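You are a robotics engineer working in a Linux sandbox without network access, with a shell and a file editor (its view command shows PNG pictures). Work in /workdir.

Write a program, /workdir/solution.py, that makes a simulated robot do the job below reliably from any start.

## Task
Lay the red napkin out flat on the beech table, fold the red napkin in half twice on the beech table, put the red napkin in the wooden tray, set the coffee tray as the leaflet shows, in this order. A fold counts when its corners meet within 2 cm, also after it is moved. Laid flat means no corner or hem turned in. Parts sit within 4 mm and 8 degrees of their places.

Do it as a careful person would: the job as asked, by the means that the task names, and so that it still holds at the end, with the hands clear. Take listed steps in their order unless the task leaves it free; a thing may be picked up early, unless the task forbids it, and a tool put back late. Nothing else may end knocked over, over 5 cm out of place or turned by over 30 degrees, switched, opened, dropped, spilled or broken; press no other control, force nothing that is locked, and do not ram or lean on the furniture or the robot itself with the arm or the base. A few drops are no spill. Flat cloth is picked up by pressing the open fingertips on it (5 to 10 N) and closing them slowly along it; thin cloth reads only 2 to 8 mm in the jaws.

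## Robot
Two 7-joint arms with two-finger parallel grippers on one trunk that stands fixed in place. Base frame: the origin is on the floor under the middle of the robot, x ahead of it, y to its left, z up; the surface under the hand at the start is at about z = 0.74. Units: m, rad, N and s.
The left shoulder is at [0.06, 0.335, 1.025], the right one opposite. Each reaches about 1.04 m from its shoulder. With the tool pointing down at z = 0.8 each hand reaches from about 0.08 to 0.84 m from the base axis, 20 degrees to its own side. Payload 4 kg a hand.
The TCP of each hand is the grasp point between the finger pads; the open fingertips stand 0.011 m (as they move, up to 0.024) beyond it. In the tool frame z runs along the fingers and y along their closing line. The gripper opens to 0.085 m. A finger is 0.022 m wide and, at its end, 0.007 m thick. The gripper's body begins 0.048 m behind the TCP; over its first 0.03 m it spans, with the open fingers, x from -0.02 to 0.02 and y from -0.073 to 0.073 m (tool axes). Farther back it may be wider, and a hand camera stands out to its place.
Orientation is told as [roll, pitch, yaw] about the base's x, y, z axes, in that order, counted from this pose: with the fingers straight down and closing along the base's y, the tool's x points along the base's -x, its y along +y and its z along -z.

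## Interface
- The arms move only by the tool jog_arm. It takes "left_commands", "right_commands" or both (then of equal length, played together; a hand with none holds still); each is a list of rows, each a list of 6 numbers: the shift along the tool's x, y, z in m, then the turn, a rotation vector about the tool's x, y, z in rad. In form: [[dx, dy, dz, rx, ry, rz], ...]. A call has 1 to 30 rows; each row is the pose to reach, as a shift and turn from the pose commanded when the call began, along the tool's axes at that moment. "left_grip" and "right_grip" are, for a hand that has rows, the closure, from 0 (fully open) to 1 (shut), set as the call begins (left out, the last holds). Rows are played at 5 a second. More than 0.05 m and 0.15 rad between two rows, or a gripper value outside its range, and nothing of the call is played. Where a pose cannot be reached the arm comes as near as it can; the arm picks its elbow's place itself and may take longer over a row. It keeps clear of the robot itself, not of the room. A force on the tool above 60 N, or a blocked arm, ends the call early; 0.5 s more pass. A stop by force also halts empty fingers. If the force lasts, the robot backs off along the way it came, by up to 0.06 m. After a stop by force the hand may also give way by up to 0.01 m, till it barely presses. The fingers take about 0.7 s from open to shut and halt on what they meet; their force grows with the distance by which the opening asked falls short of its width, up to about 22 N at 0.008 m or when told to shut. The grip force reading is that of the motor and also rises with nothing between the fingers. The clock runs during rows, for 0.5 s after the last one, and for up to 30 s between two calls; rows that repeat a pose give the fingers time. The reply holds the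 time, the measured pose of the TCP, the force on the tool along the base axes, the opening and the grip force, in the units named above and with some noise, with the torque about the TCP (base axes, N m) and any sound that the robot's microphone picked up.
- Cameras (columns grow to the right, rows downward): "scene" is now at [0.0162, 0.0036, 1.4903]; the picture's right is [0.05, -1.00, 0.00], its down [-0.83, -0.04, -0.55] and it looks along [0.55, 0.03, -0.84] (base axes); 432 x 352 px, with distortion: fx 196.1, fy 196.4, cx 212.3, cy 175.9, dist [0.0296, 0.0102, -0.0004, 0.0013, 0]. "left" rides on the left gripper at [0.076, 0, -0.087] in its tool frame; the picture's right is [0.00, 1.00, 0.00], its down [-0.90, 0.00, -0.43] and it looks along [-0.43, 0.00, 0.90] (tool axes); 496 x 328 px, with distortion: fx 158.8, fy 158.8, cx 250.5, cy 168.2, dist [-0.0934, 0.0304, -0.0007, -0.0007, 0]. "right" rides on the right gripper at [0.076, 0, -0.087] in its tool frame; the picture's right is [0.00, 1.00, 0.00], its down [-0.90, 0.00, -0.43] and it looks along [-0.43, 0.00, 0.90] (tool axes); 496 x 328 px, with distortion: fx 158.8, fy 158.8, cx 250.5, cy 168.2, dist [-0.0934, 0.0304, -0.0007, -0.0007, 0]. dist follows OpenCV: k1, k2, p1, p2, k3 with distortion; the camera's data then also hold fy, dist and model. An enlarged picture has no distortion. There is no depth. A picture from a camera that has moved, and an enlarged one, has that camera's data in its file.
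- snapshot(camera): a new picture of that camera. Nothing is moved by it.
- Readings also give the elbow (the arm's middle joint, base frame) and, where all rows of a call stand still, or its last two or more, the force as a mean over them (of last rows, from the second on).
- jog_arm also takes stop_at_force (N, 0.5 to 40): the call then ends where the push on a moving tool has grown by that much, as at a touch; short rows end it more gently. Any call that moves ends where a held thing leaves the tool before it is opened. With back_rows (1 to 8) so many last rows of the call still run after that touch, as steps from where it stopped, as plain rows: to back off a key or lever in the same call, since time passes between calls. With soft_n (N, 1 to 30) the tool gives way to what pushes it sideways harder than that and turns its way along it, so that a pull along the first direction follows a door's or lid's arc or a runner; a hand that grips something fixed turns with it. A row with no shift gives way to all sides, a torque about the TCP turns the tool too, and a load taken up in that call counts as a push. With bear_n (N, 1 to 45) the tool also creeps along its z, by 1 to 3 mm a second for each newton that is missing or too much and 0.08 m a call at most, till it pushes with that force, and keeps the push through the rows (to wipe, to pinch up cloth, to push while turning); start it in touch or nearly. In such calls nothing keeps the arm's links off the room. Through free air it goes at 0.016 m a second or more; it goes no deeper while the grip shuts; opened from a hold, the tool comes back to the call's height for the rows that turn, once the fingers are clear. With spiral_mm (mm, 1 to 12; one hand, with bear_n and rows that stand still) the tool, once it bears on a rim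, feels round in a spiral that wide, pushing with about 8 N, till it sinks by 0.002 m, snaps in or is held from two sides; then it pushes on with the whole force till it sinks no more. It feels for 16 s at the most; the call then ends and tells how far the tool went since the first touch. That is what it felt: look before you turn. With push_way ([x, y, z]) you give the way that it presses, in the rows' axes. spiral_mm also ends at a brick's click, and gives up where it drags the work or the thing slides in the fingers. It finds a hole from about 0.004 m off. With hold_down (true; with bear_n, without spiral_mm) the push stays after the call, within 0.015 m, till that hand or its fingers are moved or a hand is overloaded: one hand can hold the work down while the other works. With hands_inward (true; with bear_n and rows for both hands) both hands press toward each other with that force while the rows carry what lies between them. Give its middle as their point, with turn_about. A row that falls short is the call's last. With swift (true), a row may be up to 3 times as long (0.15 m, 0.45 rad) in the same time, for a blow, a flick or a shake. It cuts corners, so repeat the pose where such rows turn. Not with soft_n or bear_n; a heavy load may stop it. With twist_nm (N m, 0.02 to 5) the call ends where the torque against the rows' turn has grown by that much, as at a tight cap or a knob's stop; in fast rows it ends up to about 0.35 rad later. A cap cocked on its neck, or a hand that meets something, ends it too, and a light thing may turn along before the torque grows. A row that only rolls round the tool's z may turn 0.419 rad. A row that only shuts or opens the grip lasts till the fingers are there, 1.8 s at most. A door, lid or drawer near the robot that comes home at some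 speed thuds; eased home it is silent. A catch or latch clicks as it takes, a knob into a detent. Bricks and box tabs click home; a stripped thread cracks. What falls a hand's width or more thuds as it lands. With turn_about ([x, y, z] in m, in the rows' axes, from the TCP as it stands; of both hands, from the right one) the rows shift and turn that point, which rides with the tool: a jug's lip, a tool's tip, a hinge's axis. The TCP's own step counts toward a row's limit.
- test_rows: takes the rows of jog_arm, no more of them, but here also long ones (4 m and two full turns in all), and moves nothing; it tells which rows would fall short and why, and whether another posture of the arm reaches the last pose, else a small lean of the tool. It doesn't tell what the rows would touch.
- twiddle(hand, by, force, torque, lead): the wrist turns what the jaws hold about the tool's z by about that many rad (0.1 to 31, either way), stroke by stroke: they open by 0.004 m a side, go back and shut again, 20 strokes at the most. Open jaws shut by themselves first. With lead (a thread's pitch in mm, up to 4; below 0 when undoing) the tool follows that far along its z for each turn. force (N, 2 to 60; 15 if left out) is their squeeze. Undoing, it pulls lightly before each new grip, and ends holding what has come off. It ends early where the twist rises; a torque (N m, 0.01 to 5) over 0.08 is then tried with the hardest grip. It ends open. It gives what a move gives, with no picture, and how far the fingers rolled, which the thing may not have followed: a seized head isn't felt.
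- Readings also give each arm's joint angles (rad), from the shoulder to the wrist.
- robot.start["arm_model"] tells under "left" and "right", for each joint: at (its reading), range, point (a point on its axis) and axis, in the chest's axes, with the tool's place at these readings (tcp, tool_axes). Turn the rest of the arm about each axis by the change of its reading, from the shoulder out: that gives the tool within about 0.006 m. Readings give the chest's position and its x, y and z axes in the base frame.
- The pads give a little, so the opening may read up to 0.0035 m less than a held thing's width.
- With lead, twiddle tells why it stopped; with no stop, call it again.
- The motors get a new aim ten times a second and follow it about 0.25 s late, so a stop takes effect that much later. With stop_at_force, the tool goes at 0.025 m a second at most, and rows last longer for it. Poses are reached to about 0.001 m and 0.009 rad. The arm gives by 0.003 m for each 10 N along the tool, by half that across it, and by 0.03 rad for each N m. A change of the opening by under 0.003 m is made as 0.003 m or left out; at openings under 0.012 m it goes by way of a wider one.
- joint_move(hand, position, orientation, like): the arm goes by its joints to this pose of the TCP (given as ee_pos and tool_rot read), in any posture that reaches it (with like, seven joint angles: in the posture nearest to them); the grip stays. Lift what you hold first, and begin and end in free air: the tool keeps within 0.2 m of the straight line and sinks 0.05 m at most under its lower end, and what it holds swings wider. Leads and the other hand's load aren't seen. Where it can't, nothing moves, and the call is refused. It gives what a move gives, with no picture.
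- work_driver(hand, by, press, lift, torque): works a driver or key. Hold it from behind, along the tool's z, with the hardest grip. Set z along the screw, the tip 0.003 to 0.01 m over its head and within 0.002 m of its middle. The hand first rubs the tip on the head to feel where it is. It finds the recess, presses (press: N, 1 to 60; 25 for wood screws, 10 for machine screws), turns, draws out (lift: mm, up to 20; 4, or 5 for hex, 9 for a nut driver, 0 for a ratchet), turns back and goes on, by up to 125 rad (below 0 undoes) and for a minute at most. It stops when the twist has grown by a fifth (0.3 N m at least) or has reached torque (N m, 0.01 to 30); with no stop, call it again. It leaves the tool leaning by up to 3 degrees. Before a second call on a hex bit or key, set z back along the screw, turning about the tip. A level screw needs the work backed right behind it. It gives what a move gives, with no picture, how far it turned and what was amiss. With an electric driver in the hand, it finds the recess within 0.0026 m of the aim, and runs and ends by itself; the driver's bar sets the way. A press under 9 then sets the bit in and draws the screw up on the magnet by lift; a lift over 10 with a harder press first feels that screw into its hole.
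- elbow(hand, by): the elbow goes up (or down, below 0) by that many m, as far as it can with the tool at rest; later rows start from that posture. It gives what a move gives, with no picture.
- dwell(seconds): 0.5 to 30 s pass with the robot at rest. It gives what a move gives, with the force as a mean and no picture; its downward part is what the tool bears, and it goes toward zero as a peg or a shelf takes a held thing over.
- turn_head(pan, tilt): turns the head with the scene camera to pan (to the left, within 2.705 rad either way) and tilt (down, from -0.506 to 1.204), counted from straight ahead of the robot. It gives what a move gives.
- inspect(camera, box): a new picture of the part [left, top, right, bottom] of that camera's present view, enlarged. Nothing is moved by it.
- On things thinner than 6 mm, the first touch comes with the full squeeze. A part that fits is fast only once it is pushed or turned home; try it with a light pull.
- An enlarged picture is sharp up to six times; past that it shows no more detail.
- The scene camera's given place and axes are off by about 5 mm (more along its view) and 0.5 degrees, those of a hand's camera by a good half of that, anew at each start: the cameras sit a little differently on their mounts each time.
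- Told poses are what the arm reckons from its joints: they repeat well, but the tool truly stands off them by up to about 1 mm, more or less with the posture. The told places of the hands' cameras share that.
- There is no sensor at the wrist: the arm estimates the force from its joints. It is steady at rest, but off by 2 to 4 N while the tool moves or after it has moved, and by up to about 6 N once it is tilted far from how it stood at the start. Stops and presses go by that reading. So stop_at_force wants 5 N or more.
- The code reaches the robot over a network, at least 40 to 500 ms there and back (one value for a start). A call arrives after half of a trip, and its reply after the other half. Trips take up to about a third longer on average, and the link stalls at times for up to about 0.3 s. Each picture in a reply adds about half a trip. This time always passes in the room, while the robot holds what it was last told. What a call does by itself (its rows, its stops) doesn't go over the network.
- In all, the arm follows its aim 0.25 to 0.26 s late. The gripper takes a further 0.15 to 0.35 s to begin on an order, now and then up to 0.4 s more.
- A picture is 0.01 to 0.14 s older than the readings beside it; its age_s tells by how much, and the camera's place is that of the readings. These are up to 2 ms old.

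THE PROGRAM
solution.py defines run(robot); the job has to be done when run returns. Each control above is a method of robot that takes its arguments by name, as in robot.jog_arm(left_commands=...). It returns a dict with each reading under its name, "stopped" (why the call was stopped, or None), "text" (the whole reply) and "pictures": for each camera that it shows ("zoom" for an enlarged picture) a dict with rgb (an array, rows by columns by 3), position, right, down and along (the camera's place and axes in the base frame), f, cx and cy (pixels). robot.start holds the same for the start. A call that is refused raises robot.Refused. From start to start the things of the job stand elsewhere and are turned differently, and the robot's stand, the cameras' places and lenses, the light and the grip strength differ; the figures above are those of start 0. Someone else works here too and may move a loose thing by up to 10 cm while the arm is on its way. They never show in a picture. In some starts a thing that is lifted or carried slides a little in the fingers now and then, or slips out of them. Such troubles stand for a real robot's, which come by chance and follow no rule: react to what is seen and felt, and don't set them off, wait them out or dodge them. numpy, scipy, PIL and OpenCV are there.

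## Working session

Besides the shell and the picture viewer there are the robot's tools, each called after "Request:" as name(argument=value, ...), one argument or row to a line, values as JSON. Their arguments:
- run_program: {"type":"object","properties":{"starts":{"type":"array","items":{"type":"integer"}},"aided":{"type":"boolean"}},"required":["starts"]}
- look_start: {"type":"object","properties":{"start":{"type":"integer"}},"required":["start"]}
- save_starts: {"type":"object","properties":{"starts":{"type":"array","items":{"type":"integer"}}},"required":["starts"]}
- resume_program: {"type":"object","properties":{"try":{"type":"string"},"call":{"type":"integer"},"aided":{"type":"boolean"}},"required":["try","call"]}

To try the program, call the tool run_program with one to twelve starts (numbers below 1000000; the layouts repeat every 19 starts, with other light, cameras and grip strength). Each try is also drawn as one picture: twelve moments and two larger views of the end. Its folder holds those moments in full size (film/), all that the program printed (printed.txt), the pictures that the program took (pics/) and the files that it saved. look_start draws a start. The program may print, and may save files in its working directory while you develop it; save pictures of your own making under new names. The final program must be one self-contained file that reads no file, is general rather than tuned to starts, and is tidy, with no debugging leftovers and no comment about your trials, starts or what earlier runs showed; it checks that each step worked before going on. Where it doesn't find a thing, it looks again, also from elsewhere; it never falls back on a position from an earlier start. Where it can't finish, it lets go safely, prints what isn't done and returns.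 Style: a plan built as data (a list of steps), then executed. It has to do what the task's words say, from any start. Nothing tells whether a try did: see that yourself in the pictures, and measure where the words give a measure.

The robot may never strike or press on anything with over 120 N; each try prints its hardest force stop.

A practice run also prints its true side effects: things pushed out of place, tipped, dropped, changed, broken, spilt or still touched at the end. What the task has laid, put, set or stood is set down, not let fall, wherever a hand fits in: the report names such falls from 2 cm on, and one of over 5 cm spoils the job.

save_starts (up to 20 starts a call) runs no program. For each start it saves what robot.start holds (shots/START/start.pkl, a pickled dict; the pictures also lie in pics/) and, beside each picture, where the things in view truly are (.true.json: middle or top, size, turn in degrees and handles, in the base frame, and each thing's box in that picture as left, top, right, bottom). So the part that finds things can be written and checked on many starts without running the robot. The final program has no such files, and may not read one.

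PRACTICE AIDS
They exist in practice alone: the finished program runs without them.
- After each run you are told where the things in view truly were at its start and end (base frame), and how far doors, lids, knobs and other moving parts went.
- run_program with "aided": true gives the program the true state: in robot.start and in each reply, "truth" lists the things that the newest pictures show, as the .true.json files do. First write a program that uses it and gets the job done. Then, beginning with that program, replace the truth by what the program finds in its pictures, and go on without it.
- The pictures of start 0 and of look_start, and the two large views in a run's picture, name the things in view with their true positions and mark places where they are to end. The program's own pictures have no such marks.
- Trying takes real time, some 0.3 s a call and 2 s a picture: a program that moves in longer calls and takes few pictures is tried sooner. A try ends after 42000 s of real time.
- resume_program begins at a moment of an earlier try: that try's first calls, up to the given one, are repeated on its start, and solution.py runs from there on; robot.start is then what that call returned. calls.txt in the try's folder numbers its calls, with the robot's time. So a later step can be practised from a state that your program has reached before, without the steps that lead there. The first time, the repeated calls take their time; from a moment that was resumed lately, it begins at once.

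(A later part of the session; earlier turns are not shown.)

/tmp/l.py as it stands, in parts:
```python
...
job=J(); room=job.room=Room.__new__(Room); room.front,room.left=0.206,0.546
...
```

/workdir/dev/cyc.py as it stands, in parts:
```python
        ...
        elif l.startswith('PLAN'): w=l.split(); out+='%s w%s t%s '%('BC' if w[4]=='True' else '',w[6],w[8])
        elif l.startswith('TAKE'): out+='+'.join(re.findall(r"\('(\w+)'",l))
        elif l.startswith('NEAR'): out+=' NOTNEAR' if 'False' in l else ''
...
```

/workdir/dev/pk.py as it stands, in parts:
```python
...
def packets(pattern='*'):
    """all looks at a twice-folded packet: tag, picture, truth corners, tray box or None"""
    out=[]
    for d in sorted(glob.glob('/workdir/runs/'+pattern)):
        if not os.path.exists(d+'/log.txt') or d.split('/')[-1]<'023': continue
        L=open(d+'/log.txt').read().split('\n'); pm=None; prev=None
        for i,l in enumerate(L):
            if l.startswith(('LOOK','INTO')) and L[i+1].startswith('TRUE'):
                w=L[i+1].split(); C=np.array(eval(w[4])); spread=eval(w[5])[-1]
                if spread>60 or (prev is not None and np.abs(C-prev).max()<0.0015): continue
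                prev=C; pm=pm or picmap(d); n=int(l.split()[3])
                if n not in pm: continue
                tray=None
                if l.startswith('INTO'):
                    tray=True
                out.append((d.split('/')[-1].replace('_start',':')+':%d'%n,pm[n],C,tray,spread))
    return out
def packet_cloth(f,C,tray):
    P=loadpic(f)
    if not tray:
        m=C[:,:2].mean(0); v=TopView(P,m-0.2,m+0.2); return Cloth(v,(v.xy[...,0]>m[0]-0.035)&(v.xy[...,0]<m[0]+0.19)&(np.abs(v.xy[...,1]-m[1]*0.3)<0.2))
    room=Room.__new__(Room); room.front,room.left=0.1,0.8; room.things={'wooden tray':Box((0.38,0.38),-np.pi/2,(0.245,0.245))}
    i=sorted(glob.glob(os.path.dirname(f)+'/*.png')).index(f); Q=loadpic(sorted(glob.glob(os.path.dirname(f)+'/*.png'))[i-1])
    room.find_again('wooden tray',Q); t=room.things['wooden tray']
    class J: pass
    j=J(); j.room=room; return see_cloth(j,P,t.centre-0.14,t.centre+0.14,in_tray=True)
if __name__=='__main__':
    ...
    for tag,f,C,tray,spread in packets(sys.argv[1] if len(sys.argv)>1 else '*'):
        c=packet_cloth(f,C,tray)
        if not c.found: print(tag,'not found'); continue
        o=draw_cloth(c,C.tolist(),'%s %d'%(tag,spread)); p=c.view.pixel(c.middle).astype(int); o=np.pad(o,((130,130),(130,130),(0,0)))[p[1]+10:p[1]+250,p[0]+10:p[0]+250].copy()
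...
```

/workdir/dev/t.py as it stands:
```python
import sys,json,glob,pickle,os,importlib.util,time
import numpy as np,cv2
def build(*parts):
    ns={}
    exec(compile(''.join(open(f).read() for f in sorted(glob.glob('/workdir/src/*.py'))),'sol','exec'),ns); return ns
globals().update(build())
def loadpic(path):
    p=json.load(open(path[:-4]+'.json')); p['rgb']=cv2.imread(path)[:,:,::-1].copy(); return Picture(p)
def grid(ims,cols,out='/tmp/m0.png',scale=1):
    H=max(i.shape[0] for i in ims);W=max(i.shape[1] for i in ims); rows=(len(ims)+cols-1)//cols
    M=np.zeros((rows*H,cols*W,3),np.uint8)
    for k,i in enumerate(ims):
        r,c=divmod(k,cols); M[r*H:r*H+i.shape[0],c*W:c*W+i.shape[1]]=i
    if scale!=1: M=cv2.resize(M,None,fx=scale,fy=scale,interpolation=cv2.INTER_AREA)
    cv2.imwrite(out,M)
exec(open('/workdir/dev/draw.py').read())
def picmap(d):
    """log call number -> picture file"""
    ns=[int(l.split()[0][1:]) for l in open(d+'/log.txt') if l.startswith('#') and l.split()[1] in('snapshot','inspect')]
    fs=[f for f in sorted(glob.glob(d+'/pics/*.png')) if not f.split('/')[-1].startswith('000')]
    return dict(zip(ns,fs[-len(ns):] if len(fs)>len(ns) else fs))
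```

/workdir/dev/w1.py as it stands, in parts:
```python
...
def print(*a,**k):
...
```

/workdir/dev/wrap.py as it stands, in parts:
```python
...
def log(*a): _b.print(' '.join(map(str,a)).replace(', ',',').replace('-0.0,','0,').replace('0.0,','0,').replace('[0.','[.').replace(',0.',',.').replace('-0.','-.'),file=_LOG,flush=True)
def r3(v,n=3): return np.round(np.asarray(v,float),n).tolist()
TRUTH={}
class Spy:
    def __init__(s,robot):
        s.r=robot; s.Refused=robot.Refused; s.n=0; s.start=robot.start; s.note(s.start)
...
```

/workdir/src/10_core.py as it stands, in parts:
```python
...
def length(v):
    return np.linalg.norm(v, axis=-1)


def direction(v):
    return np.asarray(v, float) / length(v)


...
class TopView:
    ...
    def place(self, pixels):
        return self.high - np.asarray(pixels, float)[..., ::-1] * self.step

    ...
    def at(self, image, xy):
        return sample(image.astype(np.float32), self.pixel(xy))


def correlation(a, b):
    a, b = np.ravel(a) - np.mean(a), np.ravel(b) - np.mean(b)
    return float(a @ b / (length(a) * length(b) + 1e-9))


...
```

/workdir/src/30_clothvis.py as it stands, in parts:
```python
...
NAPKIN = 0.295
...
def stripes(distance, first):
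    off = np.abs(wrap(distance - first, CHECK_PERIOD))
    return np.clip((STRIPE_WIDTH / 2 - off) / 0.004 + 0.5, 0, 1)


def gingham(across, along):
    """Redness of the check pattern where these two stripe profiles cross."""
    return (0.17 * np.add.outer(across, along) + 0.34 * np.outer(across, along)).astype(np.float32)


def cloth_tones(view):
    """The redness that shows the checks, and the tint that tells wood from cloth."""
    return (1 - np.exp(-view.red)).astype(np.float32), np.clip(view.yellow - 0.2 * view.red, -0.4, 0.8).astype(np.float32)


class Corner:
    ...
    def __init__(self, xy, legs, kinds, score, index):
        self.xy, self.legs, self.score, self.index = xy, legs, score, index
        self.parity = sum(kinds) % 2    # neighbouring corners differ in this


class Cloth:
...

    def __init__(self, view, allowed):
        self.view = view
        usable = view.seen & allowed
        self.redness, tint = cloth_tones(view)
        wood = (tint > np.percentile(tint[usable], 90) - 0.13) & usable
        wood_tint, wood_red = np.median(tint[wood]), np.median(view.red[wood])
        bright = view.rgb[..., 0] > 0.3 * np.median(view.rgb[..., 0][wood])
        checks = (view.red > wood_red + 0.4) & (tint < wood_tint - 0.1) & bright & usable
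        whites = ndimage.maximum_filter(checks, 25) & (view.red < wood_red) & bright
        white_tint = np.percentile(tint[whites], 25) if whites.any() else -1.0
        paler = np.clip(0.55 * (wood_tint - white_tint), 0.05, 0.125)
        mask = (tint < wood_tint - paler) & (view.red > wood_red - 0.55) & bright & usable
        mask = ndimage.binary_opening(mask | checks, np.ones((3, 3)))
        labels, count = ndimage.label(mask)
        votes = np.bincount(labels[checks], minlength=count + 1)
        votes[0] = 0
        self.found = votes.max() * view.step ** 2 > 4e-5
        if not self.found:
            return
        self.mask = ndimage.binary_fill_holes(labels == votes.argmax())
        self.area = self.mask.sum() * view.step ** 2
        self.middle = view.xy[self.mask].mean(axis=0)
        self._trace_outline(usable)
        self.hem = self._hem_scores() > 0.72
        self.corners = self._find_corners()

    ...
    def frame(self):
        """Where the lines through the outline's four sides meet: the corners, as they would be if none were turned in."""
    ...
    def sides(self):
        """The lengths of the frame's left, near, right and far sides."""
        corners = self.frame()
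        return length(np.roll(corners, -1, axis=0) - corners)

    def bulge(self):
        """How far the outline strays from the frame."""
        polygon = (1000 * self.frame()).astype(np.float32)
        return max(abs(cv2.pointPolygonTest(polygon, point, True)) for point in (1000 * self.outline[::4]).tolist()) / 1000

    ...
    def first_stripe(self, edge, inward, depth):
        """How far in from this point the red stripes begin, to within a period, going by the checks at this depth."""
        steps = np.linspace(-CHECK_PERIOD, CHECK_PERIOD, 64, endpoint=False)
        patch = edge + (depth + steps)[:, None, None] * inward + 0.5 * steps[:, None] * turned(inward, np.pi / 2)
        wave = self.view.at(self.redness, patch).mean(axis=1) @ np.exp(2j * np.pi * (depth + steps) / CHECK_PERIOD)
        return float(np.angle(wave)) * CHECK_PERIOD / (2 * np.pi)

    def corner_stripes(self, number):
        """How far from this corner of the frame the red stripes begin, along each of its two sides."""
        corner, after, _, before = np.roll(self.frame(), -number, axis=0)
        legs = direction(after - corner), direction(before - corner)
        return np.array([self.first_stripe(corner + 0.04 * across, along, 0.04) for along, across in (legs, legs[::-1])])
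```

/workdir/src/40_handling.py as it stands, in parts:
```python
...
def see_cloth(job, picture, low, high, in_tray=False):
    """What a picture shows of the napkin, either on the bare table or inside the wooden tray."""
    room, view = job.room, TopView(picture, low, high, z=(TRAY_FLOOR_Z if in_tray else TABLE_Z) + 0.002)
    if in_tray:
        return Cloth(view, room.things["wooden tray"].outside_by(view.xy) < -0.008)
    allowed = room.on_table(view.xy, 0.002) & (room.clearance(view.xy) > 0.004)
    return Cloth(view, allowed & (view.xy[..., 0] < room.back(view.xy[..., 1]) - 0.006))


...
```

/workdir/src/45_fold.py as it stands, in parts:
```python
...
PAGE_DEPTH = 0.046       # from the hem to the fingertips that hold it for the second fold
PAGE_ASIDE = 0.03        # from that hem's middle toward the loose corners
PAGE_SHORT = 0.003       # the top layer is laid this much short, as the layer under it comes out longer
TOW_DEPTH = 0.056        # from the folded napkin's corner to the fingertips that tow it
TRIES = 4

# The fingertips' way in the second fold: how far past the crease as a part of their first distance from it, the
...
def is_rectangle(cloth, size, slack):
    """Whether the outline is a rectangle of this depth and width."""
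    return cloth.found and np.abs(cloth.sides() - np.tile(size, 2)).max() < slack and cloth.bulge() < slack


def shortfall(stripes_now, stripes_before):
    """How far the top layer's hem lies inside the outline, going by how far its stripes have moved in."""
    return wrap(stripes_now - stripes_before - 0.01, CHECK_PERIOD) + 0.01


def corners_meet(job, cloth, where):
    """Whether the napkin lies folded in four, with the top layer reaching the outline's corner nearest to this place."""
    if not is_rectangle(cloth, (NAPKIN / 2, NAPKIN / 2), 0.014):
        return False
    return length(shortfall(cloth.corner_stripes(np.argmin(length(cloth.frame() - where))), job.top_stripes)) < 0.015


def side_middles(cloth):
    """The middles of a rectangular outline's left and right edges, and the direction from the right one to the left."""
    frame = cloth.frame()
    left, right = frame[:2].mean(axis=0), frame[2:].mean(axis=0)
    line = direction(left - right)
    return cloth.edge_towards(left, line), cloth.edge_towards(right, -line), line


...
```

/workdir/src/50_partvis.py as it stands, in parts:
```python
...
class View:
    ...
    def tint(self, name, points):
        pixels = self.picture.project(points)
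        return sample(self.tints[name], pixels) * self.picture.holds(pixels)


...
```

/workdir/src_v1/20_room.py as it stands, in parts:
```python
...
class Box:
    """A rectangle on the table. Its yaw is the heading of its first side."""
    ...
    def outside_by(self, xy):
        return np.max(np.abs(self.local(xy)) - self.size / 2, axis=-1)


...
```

View /tmp/m0.png

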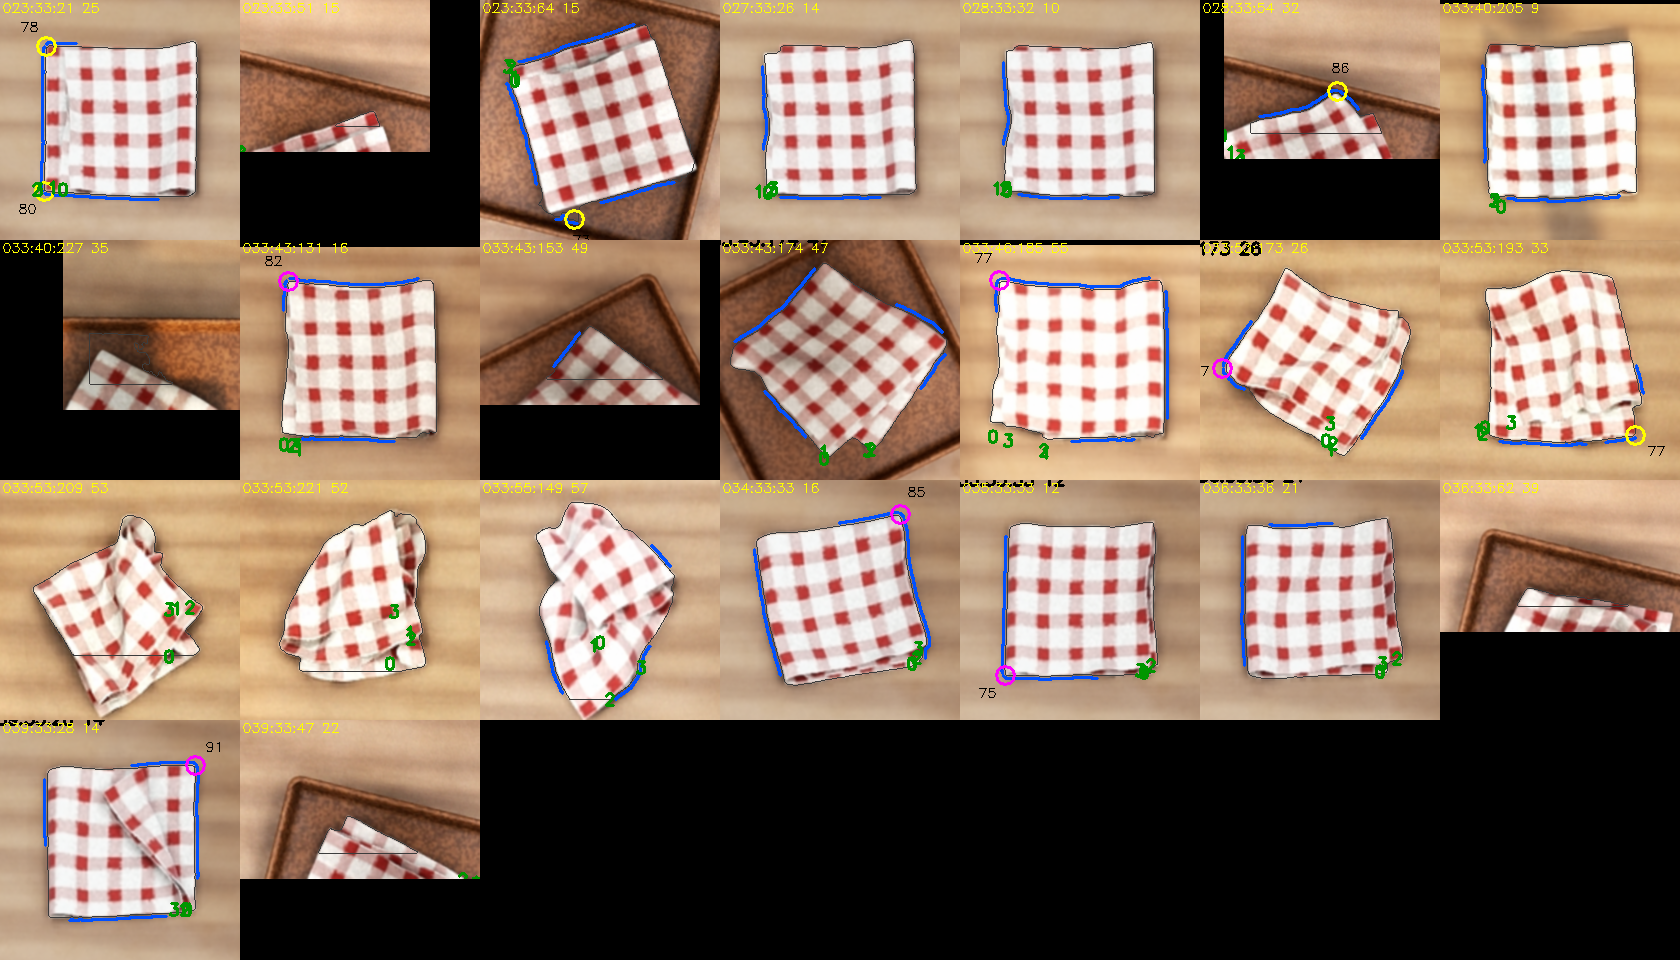

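```bash
cd /workdir; python3 - <<'E'
p='dev/pk.py'; s=open(p).read()
s=s.replace("room.front,room.left=0.1,0.8; room.things={'wooden tray':Box((0.38,0.38),-np.pi/2,(0.245,0.245))}","g=P.position[:2]+(0,0.016); room.front,room.left=0.21,0.55; room.things={'wooden tray':Box(g,-np.pi/2,(0.245,0.245)),'leaflet':Box((0.9,0),-np.pi/2,(.42,.2))}")
s=s.replace("t.centre-0.14,t.centre+0.14","t.centre-0.2,t.centre+0.2").replace("if spread>60 or","if spread>50 or (l.startswith('LOOK') and float(l.split()[7])>0.285) or")
s=s.replace("        c=packet_cloth(f,C,tray)\n","        if os.environ.get('T') and not tray: continue\n        c=packet_cloth(f,C,tray)\n")
open(p,'w').write(s)
E
T=1 python3 dev/pk.py
```

```text
(no output)
```

View /tmp/m0.png

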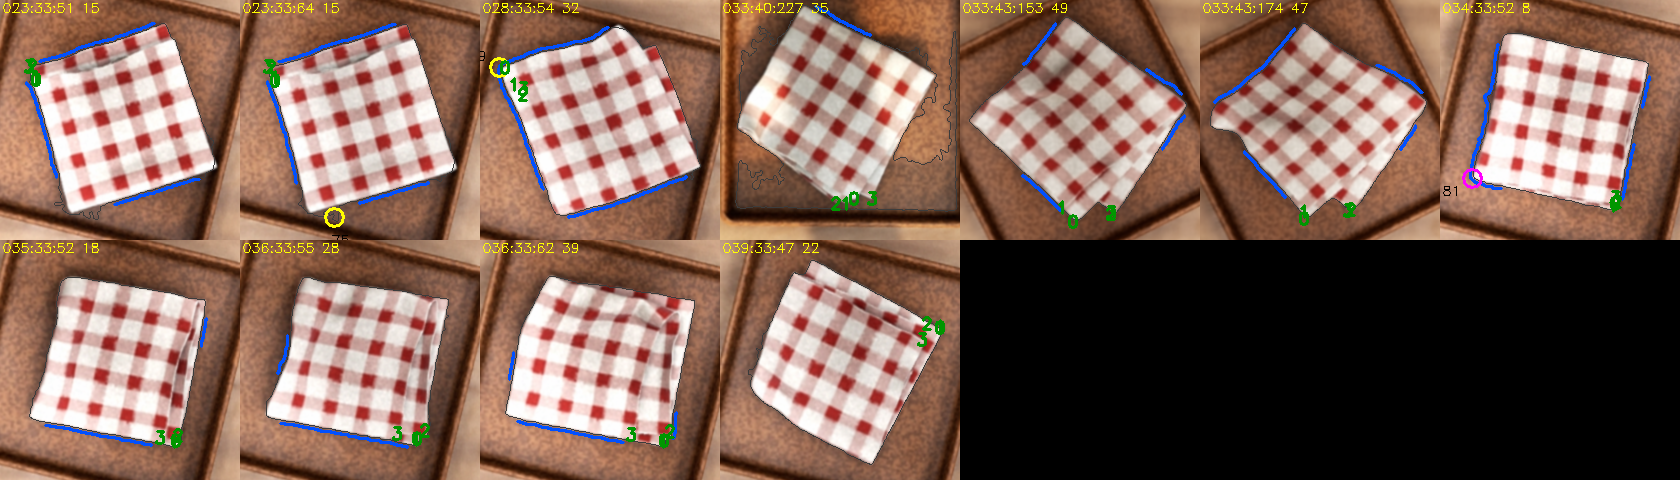

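```bash
cd /workdir; cat > /tmp/a.py <<'E'
__name__='x'; exec(open('/workdir/dev/pk.py').read())
ims=[]
for tag,f,C,tray,spread in packets():
    if tag not in('033:40:227','023:33:51','033:43:153'): continue
    c=packet_cloth(f,C,tray); v=c.view; red,tint=cloth_tones(v)
    row=[np.clip(v.rgb[...,::-1],0,255)]+[cv2.applyColorMap(np.clip(255*a,0,255).astype(np.uint8),cv2.COLORMAP_JET) for a in (np.log(v.rgb[...,2]/16)/2.8,(tint+0.3)/1.2,v.red/1.5,np.log(v.rgb[...,0]/16)/2.8)]
    ims+=[r[50:350,50:350].astype(np.uint8) for r in row]
grid(ims,5)
E
python3 /tmp/a.py
```

```text
(no output)
```

View /tmp/m0.png

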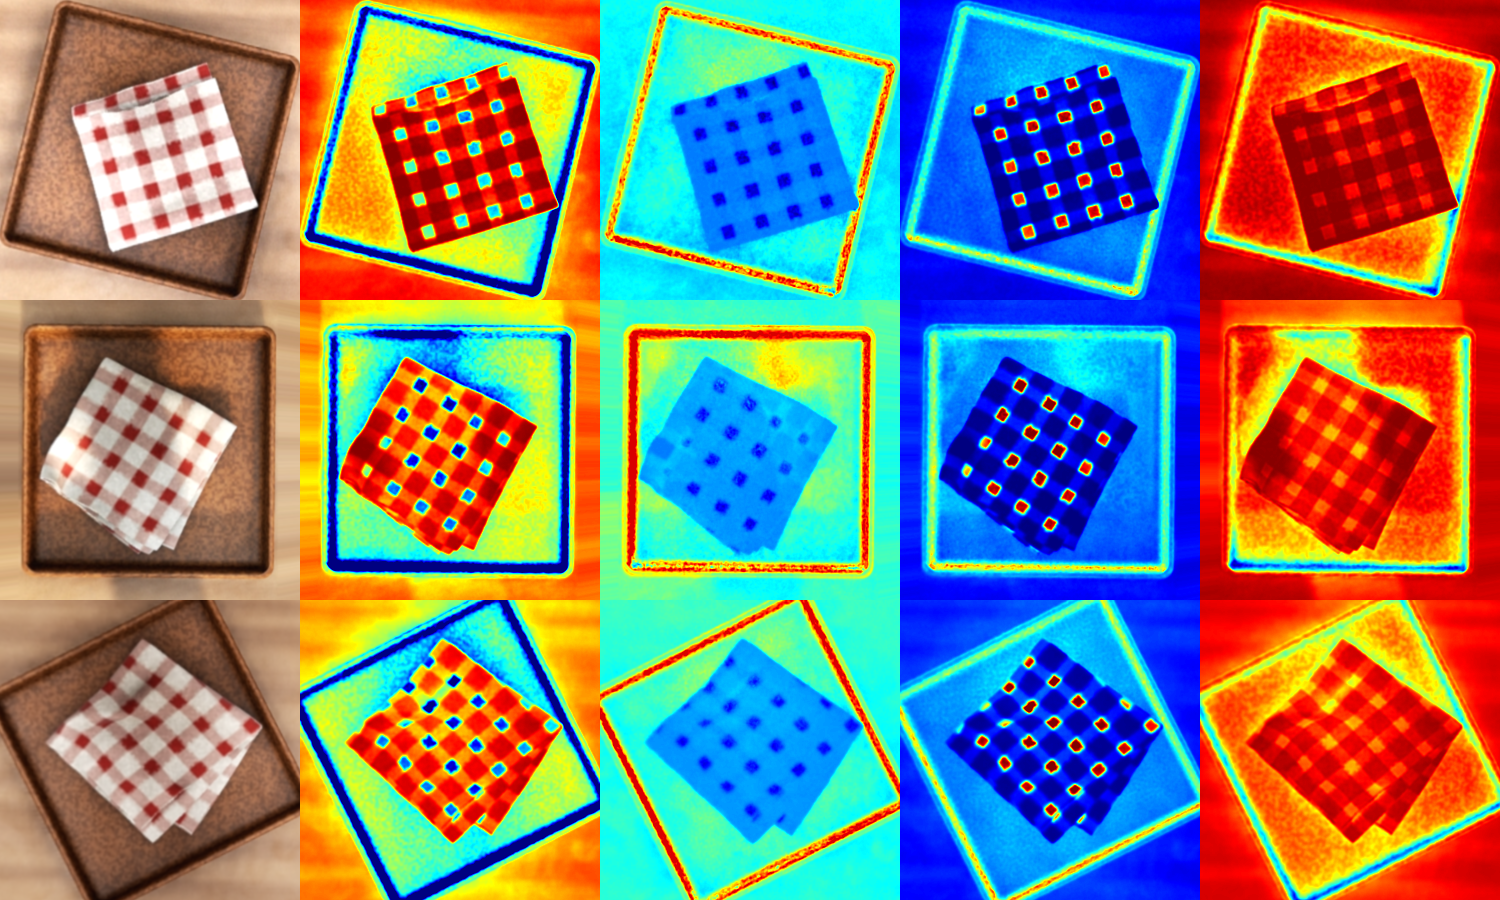

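```bash
cd /workdir; python3 - <<'E'
p='src/30_clothvis.py'; s=open(p).read()
s=s.replace('def __init__(self, view, allowed):','def __init__(self, view, allowed, tint_play=np.inf):')
s=s.replace('''        white_tint = np.percentile(tint[whites], 25) if whites.any() else -1.0
        paler = np.clip(0.55 * (wood_tint - white_tint), 0.05, 0.125)
        mask = (tint < wood_tint - paler) & (view.red > wood_red - 0.55) & bright & usable
''','''        white_tint, pink_tint = np.percentile(tint[whites], (25, 75)) if whites.any() else (-1.0, -1.0)
        limit = min(wood_tint - np.clip(0.55 * (wood_tint - white_tint), 0.05, 0.125), pink_tint + tint_play)
        mask = (tint < limit) & (view.red > wood_red - 0.55) & bright & usable
''')
s=s.replace('''        mask = (tint < limit) & (view.red > wood_red - 0.55)''','''        mask = (tint < limit) & (view.red > min(wood_red - 0.55, -0.1))''')
s=s[:s.index('    def corner_stripes(')]+'''    def frame_corner(self, number):
        """This corner of the frame, and the directions of its two sides."""
        corner, after, _, before = np.roll(self.frame(), -number, axis=0)
        return corner, np.array([direction(after - corner), direction(before - corner)])

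    def corner_stripes(self, number):
        """How far from this corner of the frame the red stripes begin, along each of its two sides."""
        corner, legs = self.frame_corner(number)
        return np.array([self.first_stripe(corner + 0.04 * across, along, 0.04) for along, across in (legs, legs[::-1])])

    def evenness(self, number):
        """How well the checks near this corner of the frame fit those of one smooth layer."""
        (corner, legs), depth = self.frame_corner(number), np.arange(20, 72) * 0.001
        patch = self.view.at(self.redness, corner + depth[:, None, None] * legs[0] + depth[None, :, None] * legs[1])
        return correlation(patch, gingham(*(stripes(depth, first) for first in self.corner_stripes(number))))
'''
open(p,'w').write(s)
p='src/40_handling.py'; s=open(p).read()
s=s.replace('outside_by(view.xy) < -0.008)','outside_by(view.xy) < -0.008, tint_play=0.05)')
open(p,'w').write(s)
p='src/45_fold.py'; s=open(p).read()
a=s.index('def corners_meet('); b=s.index('def side_middles(')
s=s[:a]+'''def corner_spread(job, cloth, number):
    """How far apart the four loose corners lie, at this corner of the twice folded napkin's outline.

    The stripes tell the top one, the outline the one that stands out most, and the sides' lengths those hidden below.
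    """
    corner, legs = cloth.frame_corner(number)
    top = shortfall(cloth.corner_stripes(number), job.top_stripes)
    near = cloth.outline[length(cloth.outline - corner) < 0.04]
    outermost = ((near - corner) @ legs.T).min(axis=0, initial=0.0)
    hem_side, crease_side = cloth.sides()[[number, number - 1]]
    hidden = np.array([hem_side - NAPKIN / 2 - top[0], 2 * crease_side - top[1] - OUTER_LAYER])
    return length(np.ptp([top, outermost, np.maximum(hidden, 0)], axis=0))


def corners_meet(job, cloth, where):
    """Whether the napkin lies smoothly folded in four, with its loose corners together near this place."""
    return (is_rectangle(cloth, (NAPKIN / 2, NAPKIN / 2), 0.016) and min(map(cloth.evenness, range(4))) > 0.6
            and corner_spread(job, cloth, np.argmin(length(cloth.frame() - where))) < 0.017)


'''+s[b:]
s=s.replace('PAGE_ASIDE = 0.03 ','PAGE_ASIDE = 0.005').replace('TRIES = 4\n','OUTER_LAYER = 0.291      # the lengths of the top and the bottom layer together\nTRIES = 4\n')
open(p,'w').write(s)
E
cat > /tmp/a.py <<'E'
__name__='x'; exec(open('/workdir/dev/pk.py').read())
class J: top_stripes=np.array([-0.016,0.005])
for tag,f,C,tray,spread in packets():
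    c=packet_cloth(f,C,tray); k=np.argmin(length(c.frame()-C[:,:2].mean(0))); corner,legs=c.frame_corner(k)
    loc=((C[:,:2]-C[0,:2])@legs.T*1000).round().astype(int).tolist()
    print(tag,'T' if tray else ' ','true',spread,loc[1:],'sides',(1000*np.roll(c.sides(),-k)).round().astype(int),'bulge %.0f'%(1000*c.bulge()),'even',np.round([c.evenness(i) for i in range(4)],2),*(['top',(1000*shortfall(c.corner_stripes(k),J.top_stripes)).round(),'est %.1f'%(1000*corner_spread(J,c,k))] if tag>'034' else []))
E
python3 /tmp/a.py
```

```text
023:33:21   true 25 [[-10, 2], [-26, 0], [-25, 0]] sides [151 149 151 146] bulge 8 even [0.93 0.93 0.9  0.91]
023:33:51 T true 15 [[-3, 1], [-16, 1], [-15, -2]] sides [152 155 154 145] bulge 3 even [0.95 0.96 0.96 0.95]
023:33:64 T true 15 [[-3, 1], [-15, 1], [-15, -2]] sides [151 154 155 147] bulge 5 even [0.95 0.97 0.96 0.95]
027:33:26   true 14 [[-9, 1], [3, 3], [5, 4]] sides [149 146 148 151] bulge 8 even [0.9  0.95 0.84 0.73]
028:33:32   true 10 [[-10, 2], [-2, 2], [-1, 2]] sides [151 147 143 148] bulge 7 even [0.89 0.94 0.87 0.82]
028:33:54 T true 32 [[19, 4], [32, 10], [26, 11]] sides [164 156 156 153] bulge 15 even [0.95 0.95 0.94 0.93]
033:40:205   true 9 [[-4, 2], [-6, 6], [-7, 6]] sides [149 150 148 152] bulge 3 even [0.96 0.95 0.91 0.85]
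033:40:227 T true 35 [[-8, 3], [-13, 11], [8, -13]] sides [168 148 135 159] bulge 12 even [0.91 0.87 0.85 0.9 ]
033:43:131   true 16 [[16, -5], [9, -1], [13, -1]] sides [154 151 147 151] bulge 7 even [0.96 0.92 0.82 0.74]
033:43:153 T true 49 [[6, 18], [28, -22], [28, -22]] sides [165 145 143 176] bulge 23 even [0.87 0.8  0.74 0.63]
033:43:174 T true 47 [[6, 5], [35, -24], [32, -23]] sides [176 145 124 174] bulge 26 even [0.83 0.62 0.66 0.72]
033:53:173   true 26 [[-5, -9], [1, -7], [17, 6]] sides [157 151 116 153] bulge 11 even [0.7  0.84 0.86 0.52]
033:53:193   true 33 [[-7, -3], [-2, -6], [26, 5]] sides [160 181 123 150] bulge 12 even [0.58 0.64 0.48 0.76]
034:33:33   true 16 [[0, -2], [5, -6], [13, -8]] sides [150 145 151 149] bulge 6 even [0.95 0.83 0.88 0.94] top [10.  1.] est 12.0
034:33:52 T true 8 [[-2, 2], [2, -2], [6, 1]] sides [151 148 152 144] bulge 3 even [0.95 0.93 0.96 0.98] top [6. 3.] est 7.3
035:33:33   true 12 [[0, -1], [7, -7], [2, 4]] sides [149 144 149 151] bulge 5 even [0.95 0.95 0.94 0.93] top [5. 7.] est 9.5
035:33:52 T true 18 [[-1, 2], [5, -1], [0, 16]] sides [150 143 148 149] bulge 4 even [0.9  0.9  0.93 0.91] top [ 3. 15.] est 16.1
036:33:36   true 21 [[0, -2], [12, -18], [8, -2]] sides [149 146 149 155] bulge 10 even [0.88 0.91 0.87 0.87] top [10. 10.] est 16.7
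036:33:55 T true 28 [[-1, 1], [9, -6], [1, 21]] sides [151 149 143 153] bulge 6 even [0.79 0.94 0.9  0.71] top [ 3. 26.] est 31.5
036:33:62 T true 39 [[-1, 1], [10, -4], [-1, 34]] sides [150 159 145 167] bulge 7 even [0.67 0.93 0.92 0.63] top [1. 3.] est 42.8
039:33:28   true 14 [[0, -2], [0, 2], [0, 13]] sides [147 147 149 146] bulge 3 even [0.88 0.92 0.54 0.35] top [ 3. 10.] est 12.8
039:33:47 T true 22 [[0, -1], [13, 3], [10, 19]] sides [162 149 149 157] bulge 12 even [0.93 0.94 0.85 0.83] top [13. 18.] est 22.0
```

```bash
cd /workdir; cat > dev/cy2.py <<'E'
import sys,glob,re
# cy2.py run [starts] : one line per start, a token per look
for d in sorted(glob.glob('/workdir/runs/%s_start*'%sys.argv[1]),key=lambda d:int(d.split('start')[-1])):
    s=d.split('start')[-1]
    if len(sys.argv)>2 and s not in sys.argv[2:]: continue
    out=[]; likes=[]; L=open(d+'/log.txt').read().split('\n')
    for i,l in enumerate(L):
        if l.startswith(('LOOK','INTO')):
            w=l.split(); t=L[i+1].split()
            out.append(' | %s:%d %s'%(w[1],float(w[5]),t[2][1:] if t and t[0]=='TRUE' and t[2]!='1.0' else '1.0'))
        elif l.startswith('PLAN'): out.append(' '+('OVER' if 'OVER' in l else ('H' if 'True' in l else '')+('<' if 'way -1' in l else '')))
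        elif l.startswith('TAKE'): out.append(' '+''.join(k[0] for k in re.findall(r"\('(\w+)'",l)) if ',0)' not in l and ',.0)' not in l else ' S')
        elif l.startswith('  like'): likes.append(l.split()[1])
        elif l.startswith('NEAR'):
            if 'False' in l: out.append(' NN%s'%'/'.join(likes))
            likes=[]
        elif l.startswith('PRINT') and 'napkin' in l and 'room' not in l: out.append(' **'+('FAIL' if 'could' in l else 'OK')+'**')
        elif l.startswith('MID'): break
    print(s,re.sub(' +',' ',''.join(out)))
E
python3 dev/cy2.py 033
```

```text
39  | 01:26 .25 ch NN0.86/0.45 | 02:35 .25 cf NN0.85/0.43 | 03:43 .25 cf | 04:77 .41 hc | 05:115 .52 H< cc | 06:145 .91 S S | 07:170 .95 H cc | 08:204 .97 S S | 09:229 1.0 **OK** | 10:229 1.0 ff | 11:256 .49 **OK** | 12:256 .49 f | 13:306 .28 **FAIL** | 14:306 .28 ff | 15:341 .29 ff | 16:374 .34 ch | 17:409 .58
40  | 01:36 .21 f | 02:59 .31 fc | 03:90 .56 H< ch | 04:121 .84 H cc | 05:156 .98 S NN0.95/0.49 | 06:161 .98 S NN0.95/0.49 | 07:167 .98 H cc | 08:196 .98 S S NN0.35 | 09:210 1.0 S NN0.95/0.51 | 10:216 1.0 OVER cc | 11:249 .8 S | 12:259 .81 H< cc | 13:286 .97 S S | 14:306 .98 **OK** | 15:306 .98 ff | 16:330 .52 **OK** | 17:330 .52 f | 18:371 .27 **OK** | 19:374 .27 f | 20:402 .26 **FAIL** | 21:406 .26 | 22:406 .26
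43  | 01:41 .24 ff | 02:77 .72 H< cc | 03:105 .95 S S | 04:127 .99 H cc | 05:153 .97 S S | 06:175 .97 **OK** | 07:175 .97 ff | 08:202 .5 **OK** | 09:202 .5 f | 10:243 .27 **OK** | 11:246 .27 f | 12:274 .28 **FAIL** | 13:278 .28 | 14:278 .28 ff | 15:302 .27 | 16:302 .27 h | 17:331 .25 f | 18:356 .27 fc | 19:391 .56 H< ch | 20:423 .84
44  | 01:28 .23 ff | 02:62 .3 ff | 03:96 .36 fh NN0.49 | 04:105 .36 fh NN0.37 | 05:115 .36 fh | 06:151 .35 f | 07:180 .25 ff | 08:212 .27 fh NN0.42 | 09:222 .27 ff NN0.36 | 10:230 .27 ff | 11:262 .31 hc | 12:303 .41 c | 13:332 .36 hc | 14:366 .64 H cc | 15:402 .44
46  | 01:40 .18 ff NN0.75/0.45 | 02:49 .18 ff NN0.43 | 03:58 .18 ff | 04:89 .46 hc | 05:122 .34 cf | 06:152 .46 h | 07:176 .29 cf | 08:207 .61 H< ch | 09:239 .91 S S | 10:263 .93 S S | 11:286 .97 **OK** | 12:286 .97 ff | 13:312 .5 **OK** | 14:312 .5 f | 15:359 .28 **FAIL** | 16:359 .28 ch | 17:400 .33
47  | 01:24 .22 hc NN0.41 | 02:33 .22 cf NN0.62/0.41 | 03:43 .22 fc | 04:77 .23 fc NN0.30 | 05:88 .23 fc NN0.32 | 06:99 .23 hh | 07:132 .24 fh NN0.36 | 08:137 .24 ff | 09:168 .48 c | 10:195 .39 H ch | 11:225 .8 H cc | 12:250 .97 S S | 13:271 .92 S S | 14:292 .97 **OK** | 15:292 .97 ff | 16:316 .52 **FAIL** | 17:316 .52 H ch | 18:347 .49 H< hc | 19:382 .45 H hc | 20:412 .43
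48  | 01:20 .22 fh NN0.89/0.48 | 02:28 .22 hf NN0.83/0.49 | 03:35 .22 ff | 04:65 .2 ff | 05:94 .33 fh | 06:123 .35 f | 07:144 .25 hc | 08:182 .36 cf NN0.96/0.50 | 09:189 .36 cf NN0.96/0.51 | 10:196 .36 cf | 11:226 .41 cf | 12:253 .38 c NN0.41 | 13:261 .38 hc NN0.89/0.44 | 14:269 .38 fh | 15:299 .43 hc | 16:330 .37 hf | 17:359 .34 H< hc | 18:386 .85 H ch | 19:421 .89
50  | 01:28 .22 ff | 02:62 .38 H< hc | 03:95 .8 H ch | 04:131 .78 H cc | 05:164 .96 S S NN-.05 | 06:181 .89 H hc | 07:214 .82 H cc | 08:246 .96 S S | 09:274 .91 S S | 10:300 .98 H ch | 11:333 .92 S NN0.89/-.07 | 12:341 .92 H cc | 13:375 .93 S S NN0.25 | 14:394 .95 S S NN0.17 | 15:415 .97
51  | 01:25 .24 cf NN0.71/0.45 | 02:32 .24 cf NN0.71/0.45 | 03:39 .24 cf | 04:74 .67 H< ch | 05:106 .87 H cc | 06:135 .86 H< cc | 07:164 .95 S S | 08:186 .98 **OK** | 09:186 .98 ff | 10:209 .5 **OK** | 11:209 .5 f | 12:256 .27 **FAIL** | 13:256 .27 ff | 14:288 .26 fc | 15:320 .53 H< hc | 16:353 .81 H< cc | 17:384 .89 S S | 18:407 .77
53  | 01:23 .24 cf NN0.72/0.46 | 02:30 .24 cf NN0.74/0.47 | 03:38 .24 cf | 04:69 .28 cf | 05:98 .41 hc | 06:132 .35 f | 07:160 .42 H hc | 08:186 .92 S S | 09:207 .94 **OK** | 10:207 .94 ff | 11:229 .49 **OK** | 12:229 .49 f | 13:268 .26 **FAIL** | 14:268 .26 fc NN0.48 | 15:277 .26 fc NN0.51 | 16:285 .26 fc | 17:315 .22 c NN0.21 | 18:323 .22 c NN0.44 | 19:328 .22 c | 20:354 .24 fc NN0.32 | 21:361 .24 c | 22:388 .22 f | 23:411 .2
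54  | 01:25 .25 ff | 02:55 .26 hf NN0.76/0.48 | 03:61 .26 hf NN0.75/0.50 | 04:66 .26 hf | 05:100 .28 ff NN0.43 | 06:107 .28 ff | 07:138 .28 f | 08:165 .26 fh | 09:199 .4 fc | 10:240 .4 hf | 11:270 .48 f NN0.41 | 12:276 .48 fc | 13:309 .36 ch NN0.38 | 14:319 .36 cf | 15:349 .51 H< cc | 16:379 .83 H ch | 17:412 .93
55  | 01:22 .26 ff | 02:54 .37 H< cc | 03:83 .39 cf | 04:119 .68 H cc | 05:144 .99 S S | 06:164 1.0 **OK** | 07:164 1.0 ff | 08:191 .54 **FAIL** | 09:191 .54 hh | 10:221 .48 hc | 11:252 .49 hc | 12:284 .22 h | 13:311 .32 hc | 14:341 .39 fc | 15:369 .37 hf | 16:406 .41
```

```bash
cd /workdir; cat dev/zs.py; for s in 39 40 43 46 47 50 51 53 55; do grep -A1 -E "^LOOK" runs/033_start$s/log.txt | grep -v '^--' | paste - - | awk -v s=$s '$8>0.85{print s,$2,"area",$8,"hem",$10,$12,"bulge",$14,"blunt",$16,"true",$(NF-3),$(NF-2)}'; done
```

```text
"""zs.py run cols scale start:tag ... : raw top views (no marks) with true corners"""
import sys; exec(open('/workdir/dev/t.py').read())
import re
def looks(run,s):
    d=f'/workdir/runs/{run}_start{s}'; pm=picmap(d); out={}; L=open(d+'/log.txt').read().split('\n')
    for i,l in enumerate(L):
        if l.startswith('LOOK'):
            w=l.split(); t=L[i+1].split(); out[w[1]]=(pm[int(w[3])],eval(t[4]) if t and t[0]=='TRUE' else None,t[2] if t else '')
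    return out
if __name__=='__main__':
    run,cols,sc=sys.argv[1],int(sys.argv[2]),float(sys.argv[3]); ims=[]
    for a in sys.argv[4:]:
        s,tag=a.split(':'); f,C,op=looks(run,s)[tag]; P=loadpic(f); c=np.mean(C,0)[:2] if float(op)>0.7 else None
        if c is None: c=P.position[:2]+P.axes[2,:2]*(0.74-P.position[2])/P.axes[2,2]; c=np.array([0.39,c[1]])
        v=TopView(P,c-0.175,c+0.175,0.001/sc); o=np.clip(v.rgb[...,::-1]-4,0,255).astype(np.uint8).copy()
        for i,q in enumerate(C): cv2.circle(o,ip(v.pixel(np.array(q[:2]))),2,(0,200,0),-1)
        cv2.putText(o,a+' '+op+' z'+','.join('%d'%(1000*q[2]-740) for q in C),(2,12),0,0.45,(0,0,0),1); ims.append(o)
    grid(ims,cols)
39 06 area 0.924 hem 0.85 [.288,.308,.289,.254] bulge 0.011 blunt [-1,5,11,3] true 0.91 0.766
39 07 area 0.963 hem 0.88 [.292,.304,.3,.263] bulge 0.007 blunt [-1,1,8,4] true 0.95 0.76
39 08 area 0.986 hem 0.86 [.286,.297,.296,.294] bulge 0.017 blunt [2,3,23,0] true 0.97 0.761
39 09 area 1.011 hem 0.94 [.296,.296,.296,.295] bulge 0.005 blunt [0,1,5,-1] true 1.0 0.752
39 10 area 1.011 hem 0.94 [.296,.296,.296,.295] bulge 0.005 blunt [0,1,5,-1] true 1.0 0.752
40 05 area 0.976 hem 0.78 [.28,.295,.297,.292] bulge 0.007 blunt [0,3,6,2] true 0.98 0.747
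40 06 area 0.976 hem 0.78 [.28,.295,.297,.292] bulge 0.007 blunt [0,2,6,2] true 0.98 0.747
40 07 area 0.976 hem 0.78 [.28,.295,.297,.292] bulge 0.007 blunt [0,3,6,2] true 0.98 0.747
40 08 area 0.974 hem 0.83 [.284,.3,.296,.289] bulge 0.015 blunt [18,8,11,3] true 0.98 0.758
40 09 area 0.987 hem 0.78 [.277,.3,.302,.295] bulge 0.009 blunt [3,2,11,0] true 1.0 0.747
40 10 area 0.987 hem 0.78 [.277,.299,.302,.295] bulge 0.009 blunt [3,2,11,0] true 1.0 0.747
40 13 area 0.970 hem 0.93 [.287,.298,.282,.294] bulge 0.006 blunt [3,6,7,2] true 0.97 0.752
40 14 area 0.998 hem 0.93 [.292,.295,.291,.293] bulge 0.010 blunt [1,1,5,1] true 0.98 0.753
40 15 area 0.999 hem 0.93 [.292,.295,.292,.294] bulge 0.009 blunt [1,1,5,1] true 0.98 0.753
43 03 area 0.973 hem 0.96 [.282,.299,.295,.285] bulge 0.006 blunt [-3,5,-1,1] true 0.95 0.751
43 04 area 0.986 hem 0.73 [.28,.296,.295,.296] bulge 0.002 blunt [-1,1,0,0] true 0.99 0.748
43 05 area 0.983 hem 0.91 [.299,.297,.28,.292] bulge 0.008 blunt [1,3,4,5] true 0.97 0.754
43 06 area 0.995 hem 0.91 [.295,.297,.29,.293] bulge 0.005 blunt [0,2,3,7] true 0.97 0.749
43 07 area 0.995 hem 0.91 [.295,.297,.29,.293] bulge 0.005 blunt [0,3,2,7] true 0.97 0.749
43 20 area 0.855 hem 0.68 [.294,.283,.258,.254] bulge 0.018 blunt [4,4,-4,2] true 0.84 0.765
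46 09 area 0.948 hem 0.86 [.287,.285,.287,.291] bulge 0.011 blunt [4,3,4,14] true 0.91 0.755
46 10 area 0.965 hem 0.93 [.284,.288,.293,.291] bulge 0.009 blunt [-2,-2,-2,11] true 0.93 0.751
46 11 area 1.003 hem 0.93 [.289,.294,.297,.296] bulge 0.008 blunt [0,-5,0,8] true 0.97 0.75
46 12 area 1.003 hem 0.93 [.289,.294,.297,.296] bulge 0.007 blunt [0,-4,0,8] true 0.97 0.75
47 12 area 1.023 hem 0.91 [.308,.28,.298,.306] bulge 0.013 blunt [6,6,2,-2] true 0.97 0.767
47 13 area 0.970 hem 0.89 [.299,.279,.286,.287] bulge 0.013 blunt [1,-3,-3,-5] true 0.92 0.757
47 14 area 1.026 hem 0.88 [.299,.286,.301,.302] bulge 0.013 blunt [2,-5,0,-1] true 0.97 0.756
47 15 area 1.026 hem 0.88 [.299,.285,.301,.302] bulge 0.013 blunt [2,-5,-1,-1] true 0.97 0.756
50 05 area 0.990 hem 0.85 [.295,.298,.289,.295] bulge 0.015 blunt [6,3,17,-1] true 0.96 0.76
50 06 area 0.883 hem 0.76 [.283,.285,.258,.288] bulge 0.026 blunt [-4,-2,36,-2] true 0.89 0.765
50 07 area 0.852 hem 0.74 [.288,.297,.296,.227] bulge 0.022 blunt [-14,31,1,7] true 0.82 0.767
50 08 area 1.006 hem 0.84 [.289,.298,.294,.301] bulge 0.011 blunt [-1,2,12,3] true 0.96 0.758
50 09 area 0.939 hem 0.90 [.284,.289,.283,.285] bulge 0.011 blunt [-2,-4,15,-3] true 0.91 0.755
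50 10 area 1.006 hem 0.72 [.292,.298,.296,.296] bulge 0.010 blunt [-4,0,15,1] true 0.98 0.758
50 11 area 0.958 hem 0.83 [.288,.31,.296,.265] bulge 0.010 blunt [7,3,9,6] true 0.92 0.763
50 12 area 0.958 hem 0.83 [.288,.31,.296,.265] bulge 0.011 blunt [8,3,10,6] true 0.92 0.763
50 13 area 0.985 hem 0.83 [.285,.298,.29,.302] bulge 0.010 blunt [8,2,7,10] true 0.93 0.756
50 14 area 0.994 hem 0.88 [.292,.298,.293,.298] bulge 0.016 blunt [17,2,8,10] true 0.95 0.755
50 15 area 0.993 hem 0.88 [.295,.298,.291,.299] bulge 0.018 blunt [19,2,8,9] true 0.97 0.755
51 05 area 0.899 hem 0.83 [.302,.272,.263,.293] bulge 0.031 blunt [17,2,22,2] true 0.87 0.768
51 06 area 0.886 hem 0.75 [.294,.295,.24,.285] bulge 0.011 blunt [3,10,1,-6] true 0.86 0.767
51 07 area 0.979 hem 0.95 [.291,.295,.286,.291] bulge 0.007 blunt [0,3,-1,4] true 0.95 0.75
51 08 area 1.004 hem 0.96 [.295,.298,.29,.294] bulge 0.006 blunt [-2,2,-1,2] true 0.98 0.747
51 09 area 1.004 hem 0.96 [.295,.298,.29,.294] bulge 0.006 blunt [-2,3,-2,2] true 0.98 0.747
51 17 area 0.922 hem 0.92 [.266,.297,.28,.292] bulge 0.009 blunt [12,5,4,3] true 0.89 0.759
53 08 area 0.942 hem 0.83 [.287,.296,.296,.264] bulge 0.010 blunt [-3,3,7,0] true 0.92 0.759
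53 09 area 0.970 hem 0.94 [.285,.286,.293,.29] bulge 0.005 blunt [-3,0,-2,1] true 0.94 0.748
53 10 area 0.970 hem 0.93 [.285,.286,.293,.29] bulge 0.005 blunt [-3,0,-2,1] true 0.94 0.748
55 05 area 0.987 hem 0.91 [.288,.295,.291,.295] bulge 0.010 blunt [1,2,14,3] true 0.99 0.75
55 06 area 0.997 hem 0.95 [.289,.294,.296,.295] bulge 0.003 blunt [0,0,5,4] true 1.0 0.749
55 07 area 0.997 hem 0.95 [.288,.294,.296,.295] bulge 0.004 blunt [0,-1,5,4] true 1.0 0.749
```

```bash
cd /workdir; python3 dev/zs.py 033 5 1.0 53:08 53:09 53:11 40:05 40:08 40:09 43:03 43:04 46:09 46:11 47:12 47:13 47:14 47:16 55:08 50:05 50:06 50:08 50:09 50:10
```

```text
(no output)
```

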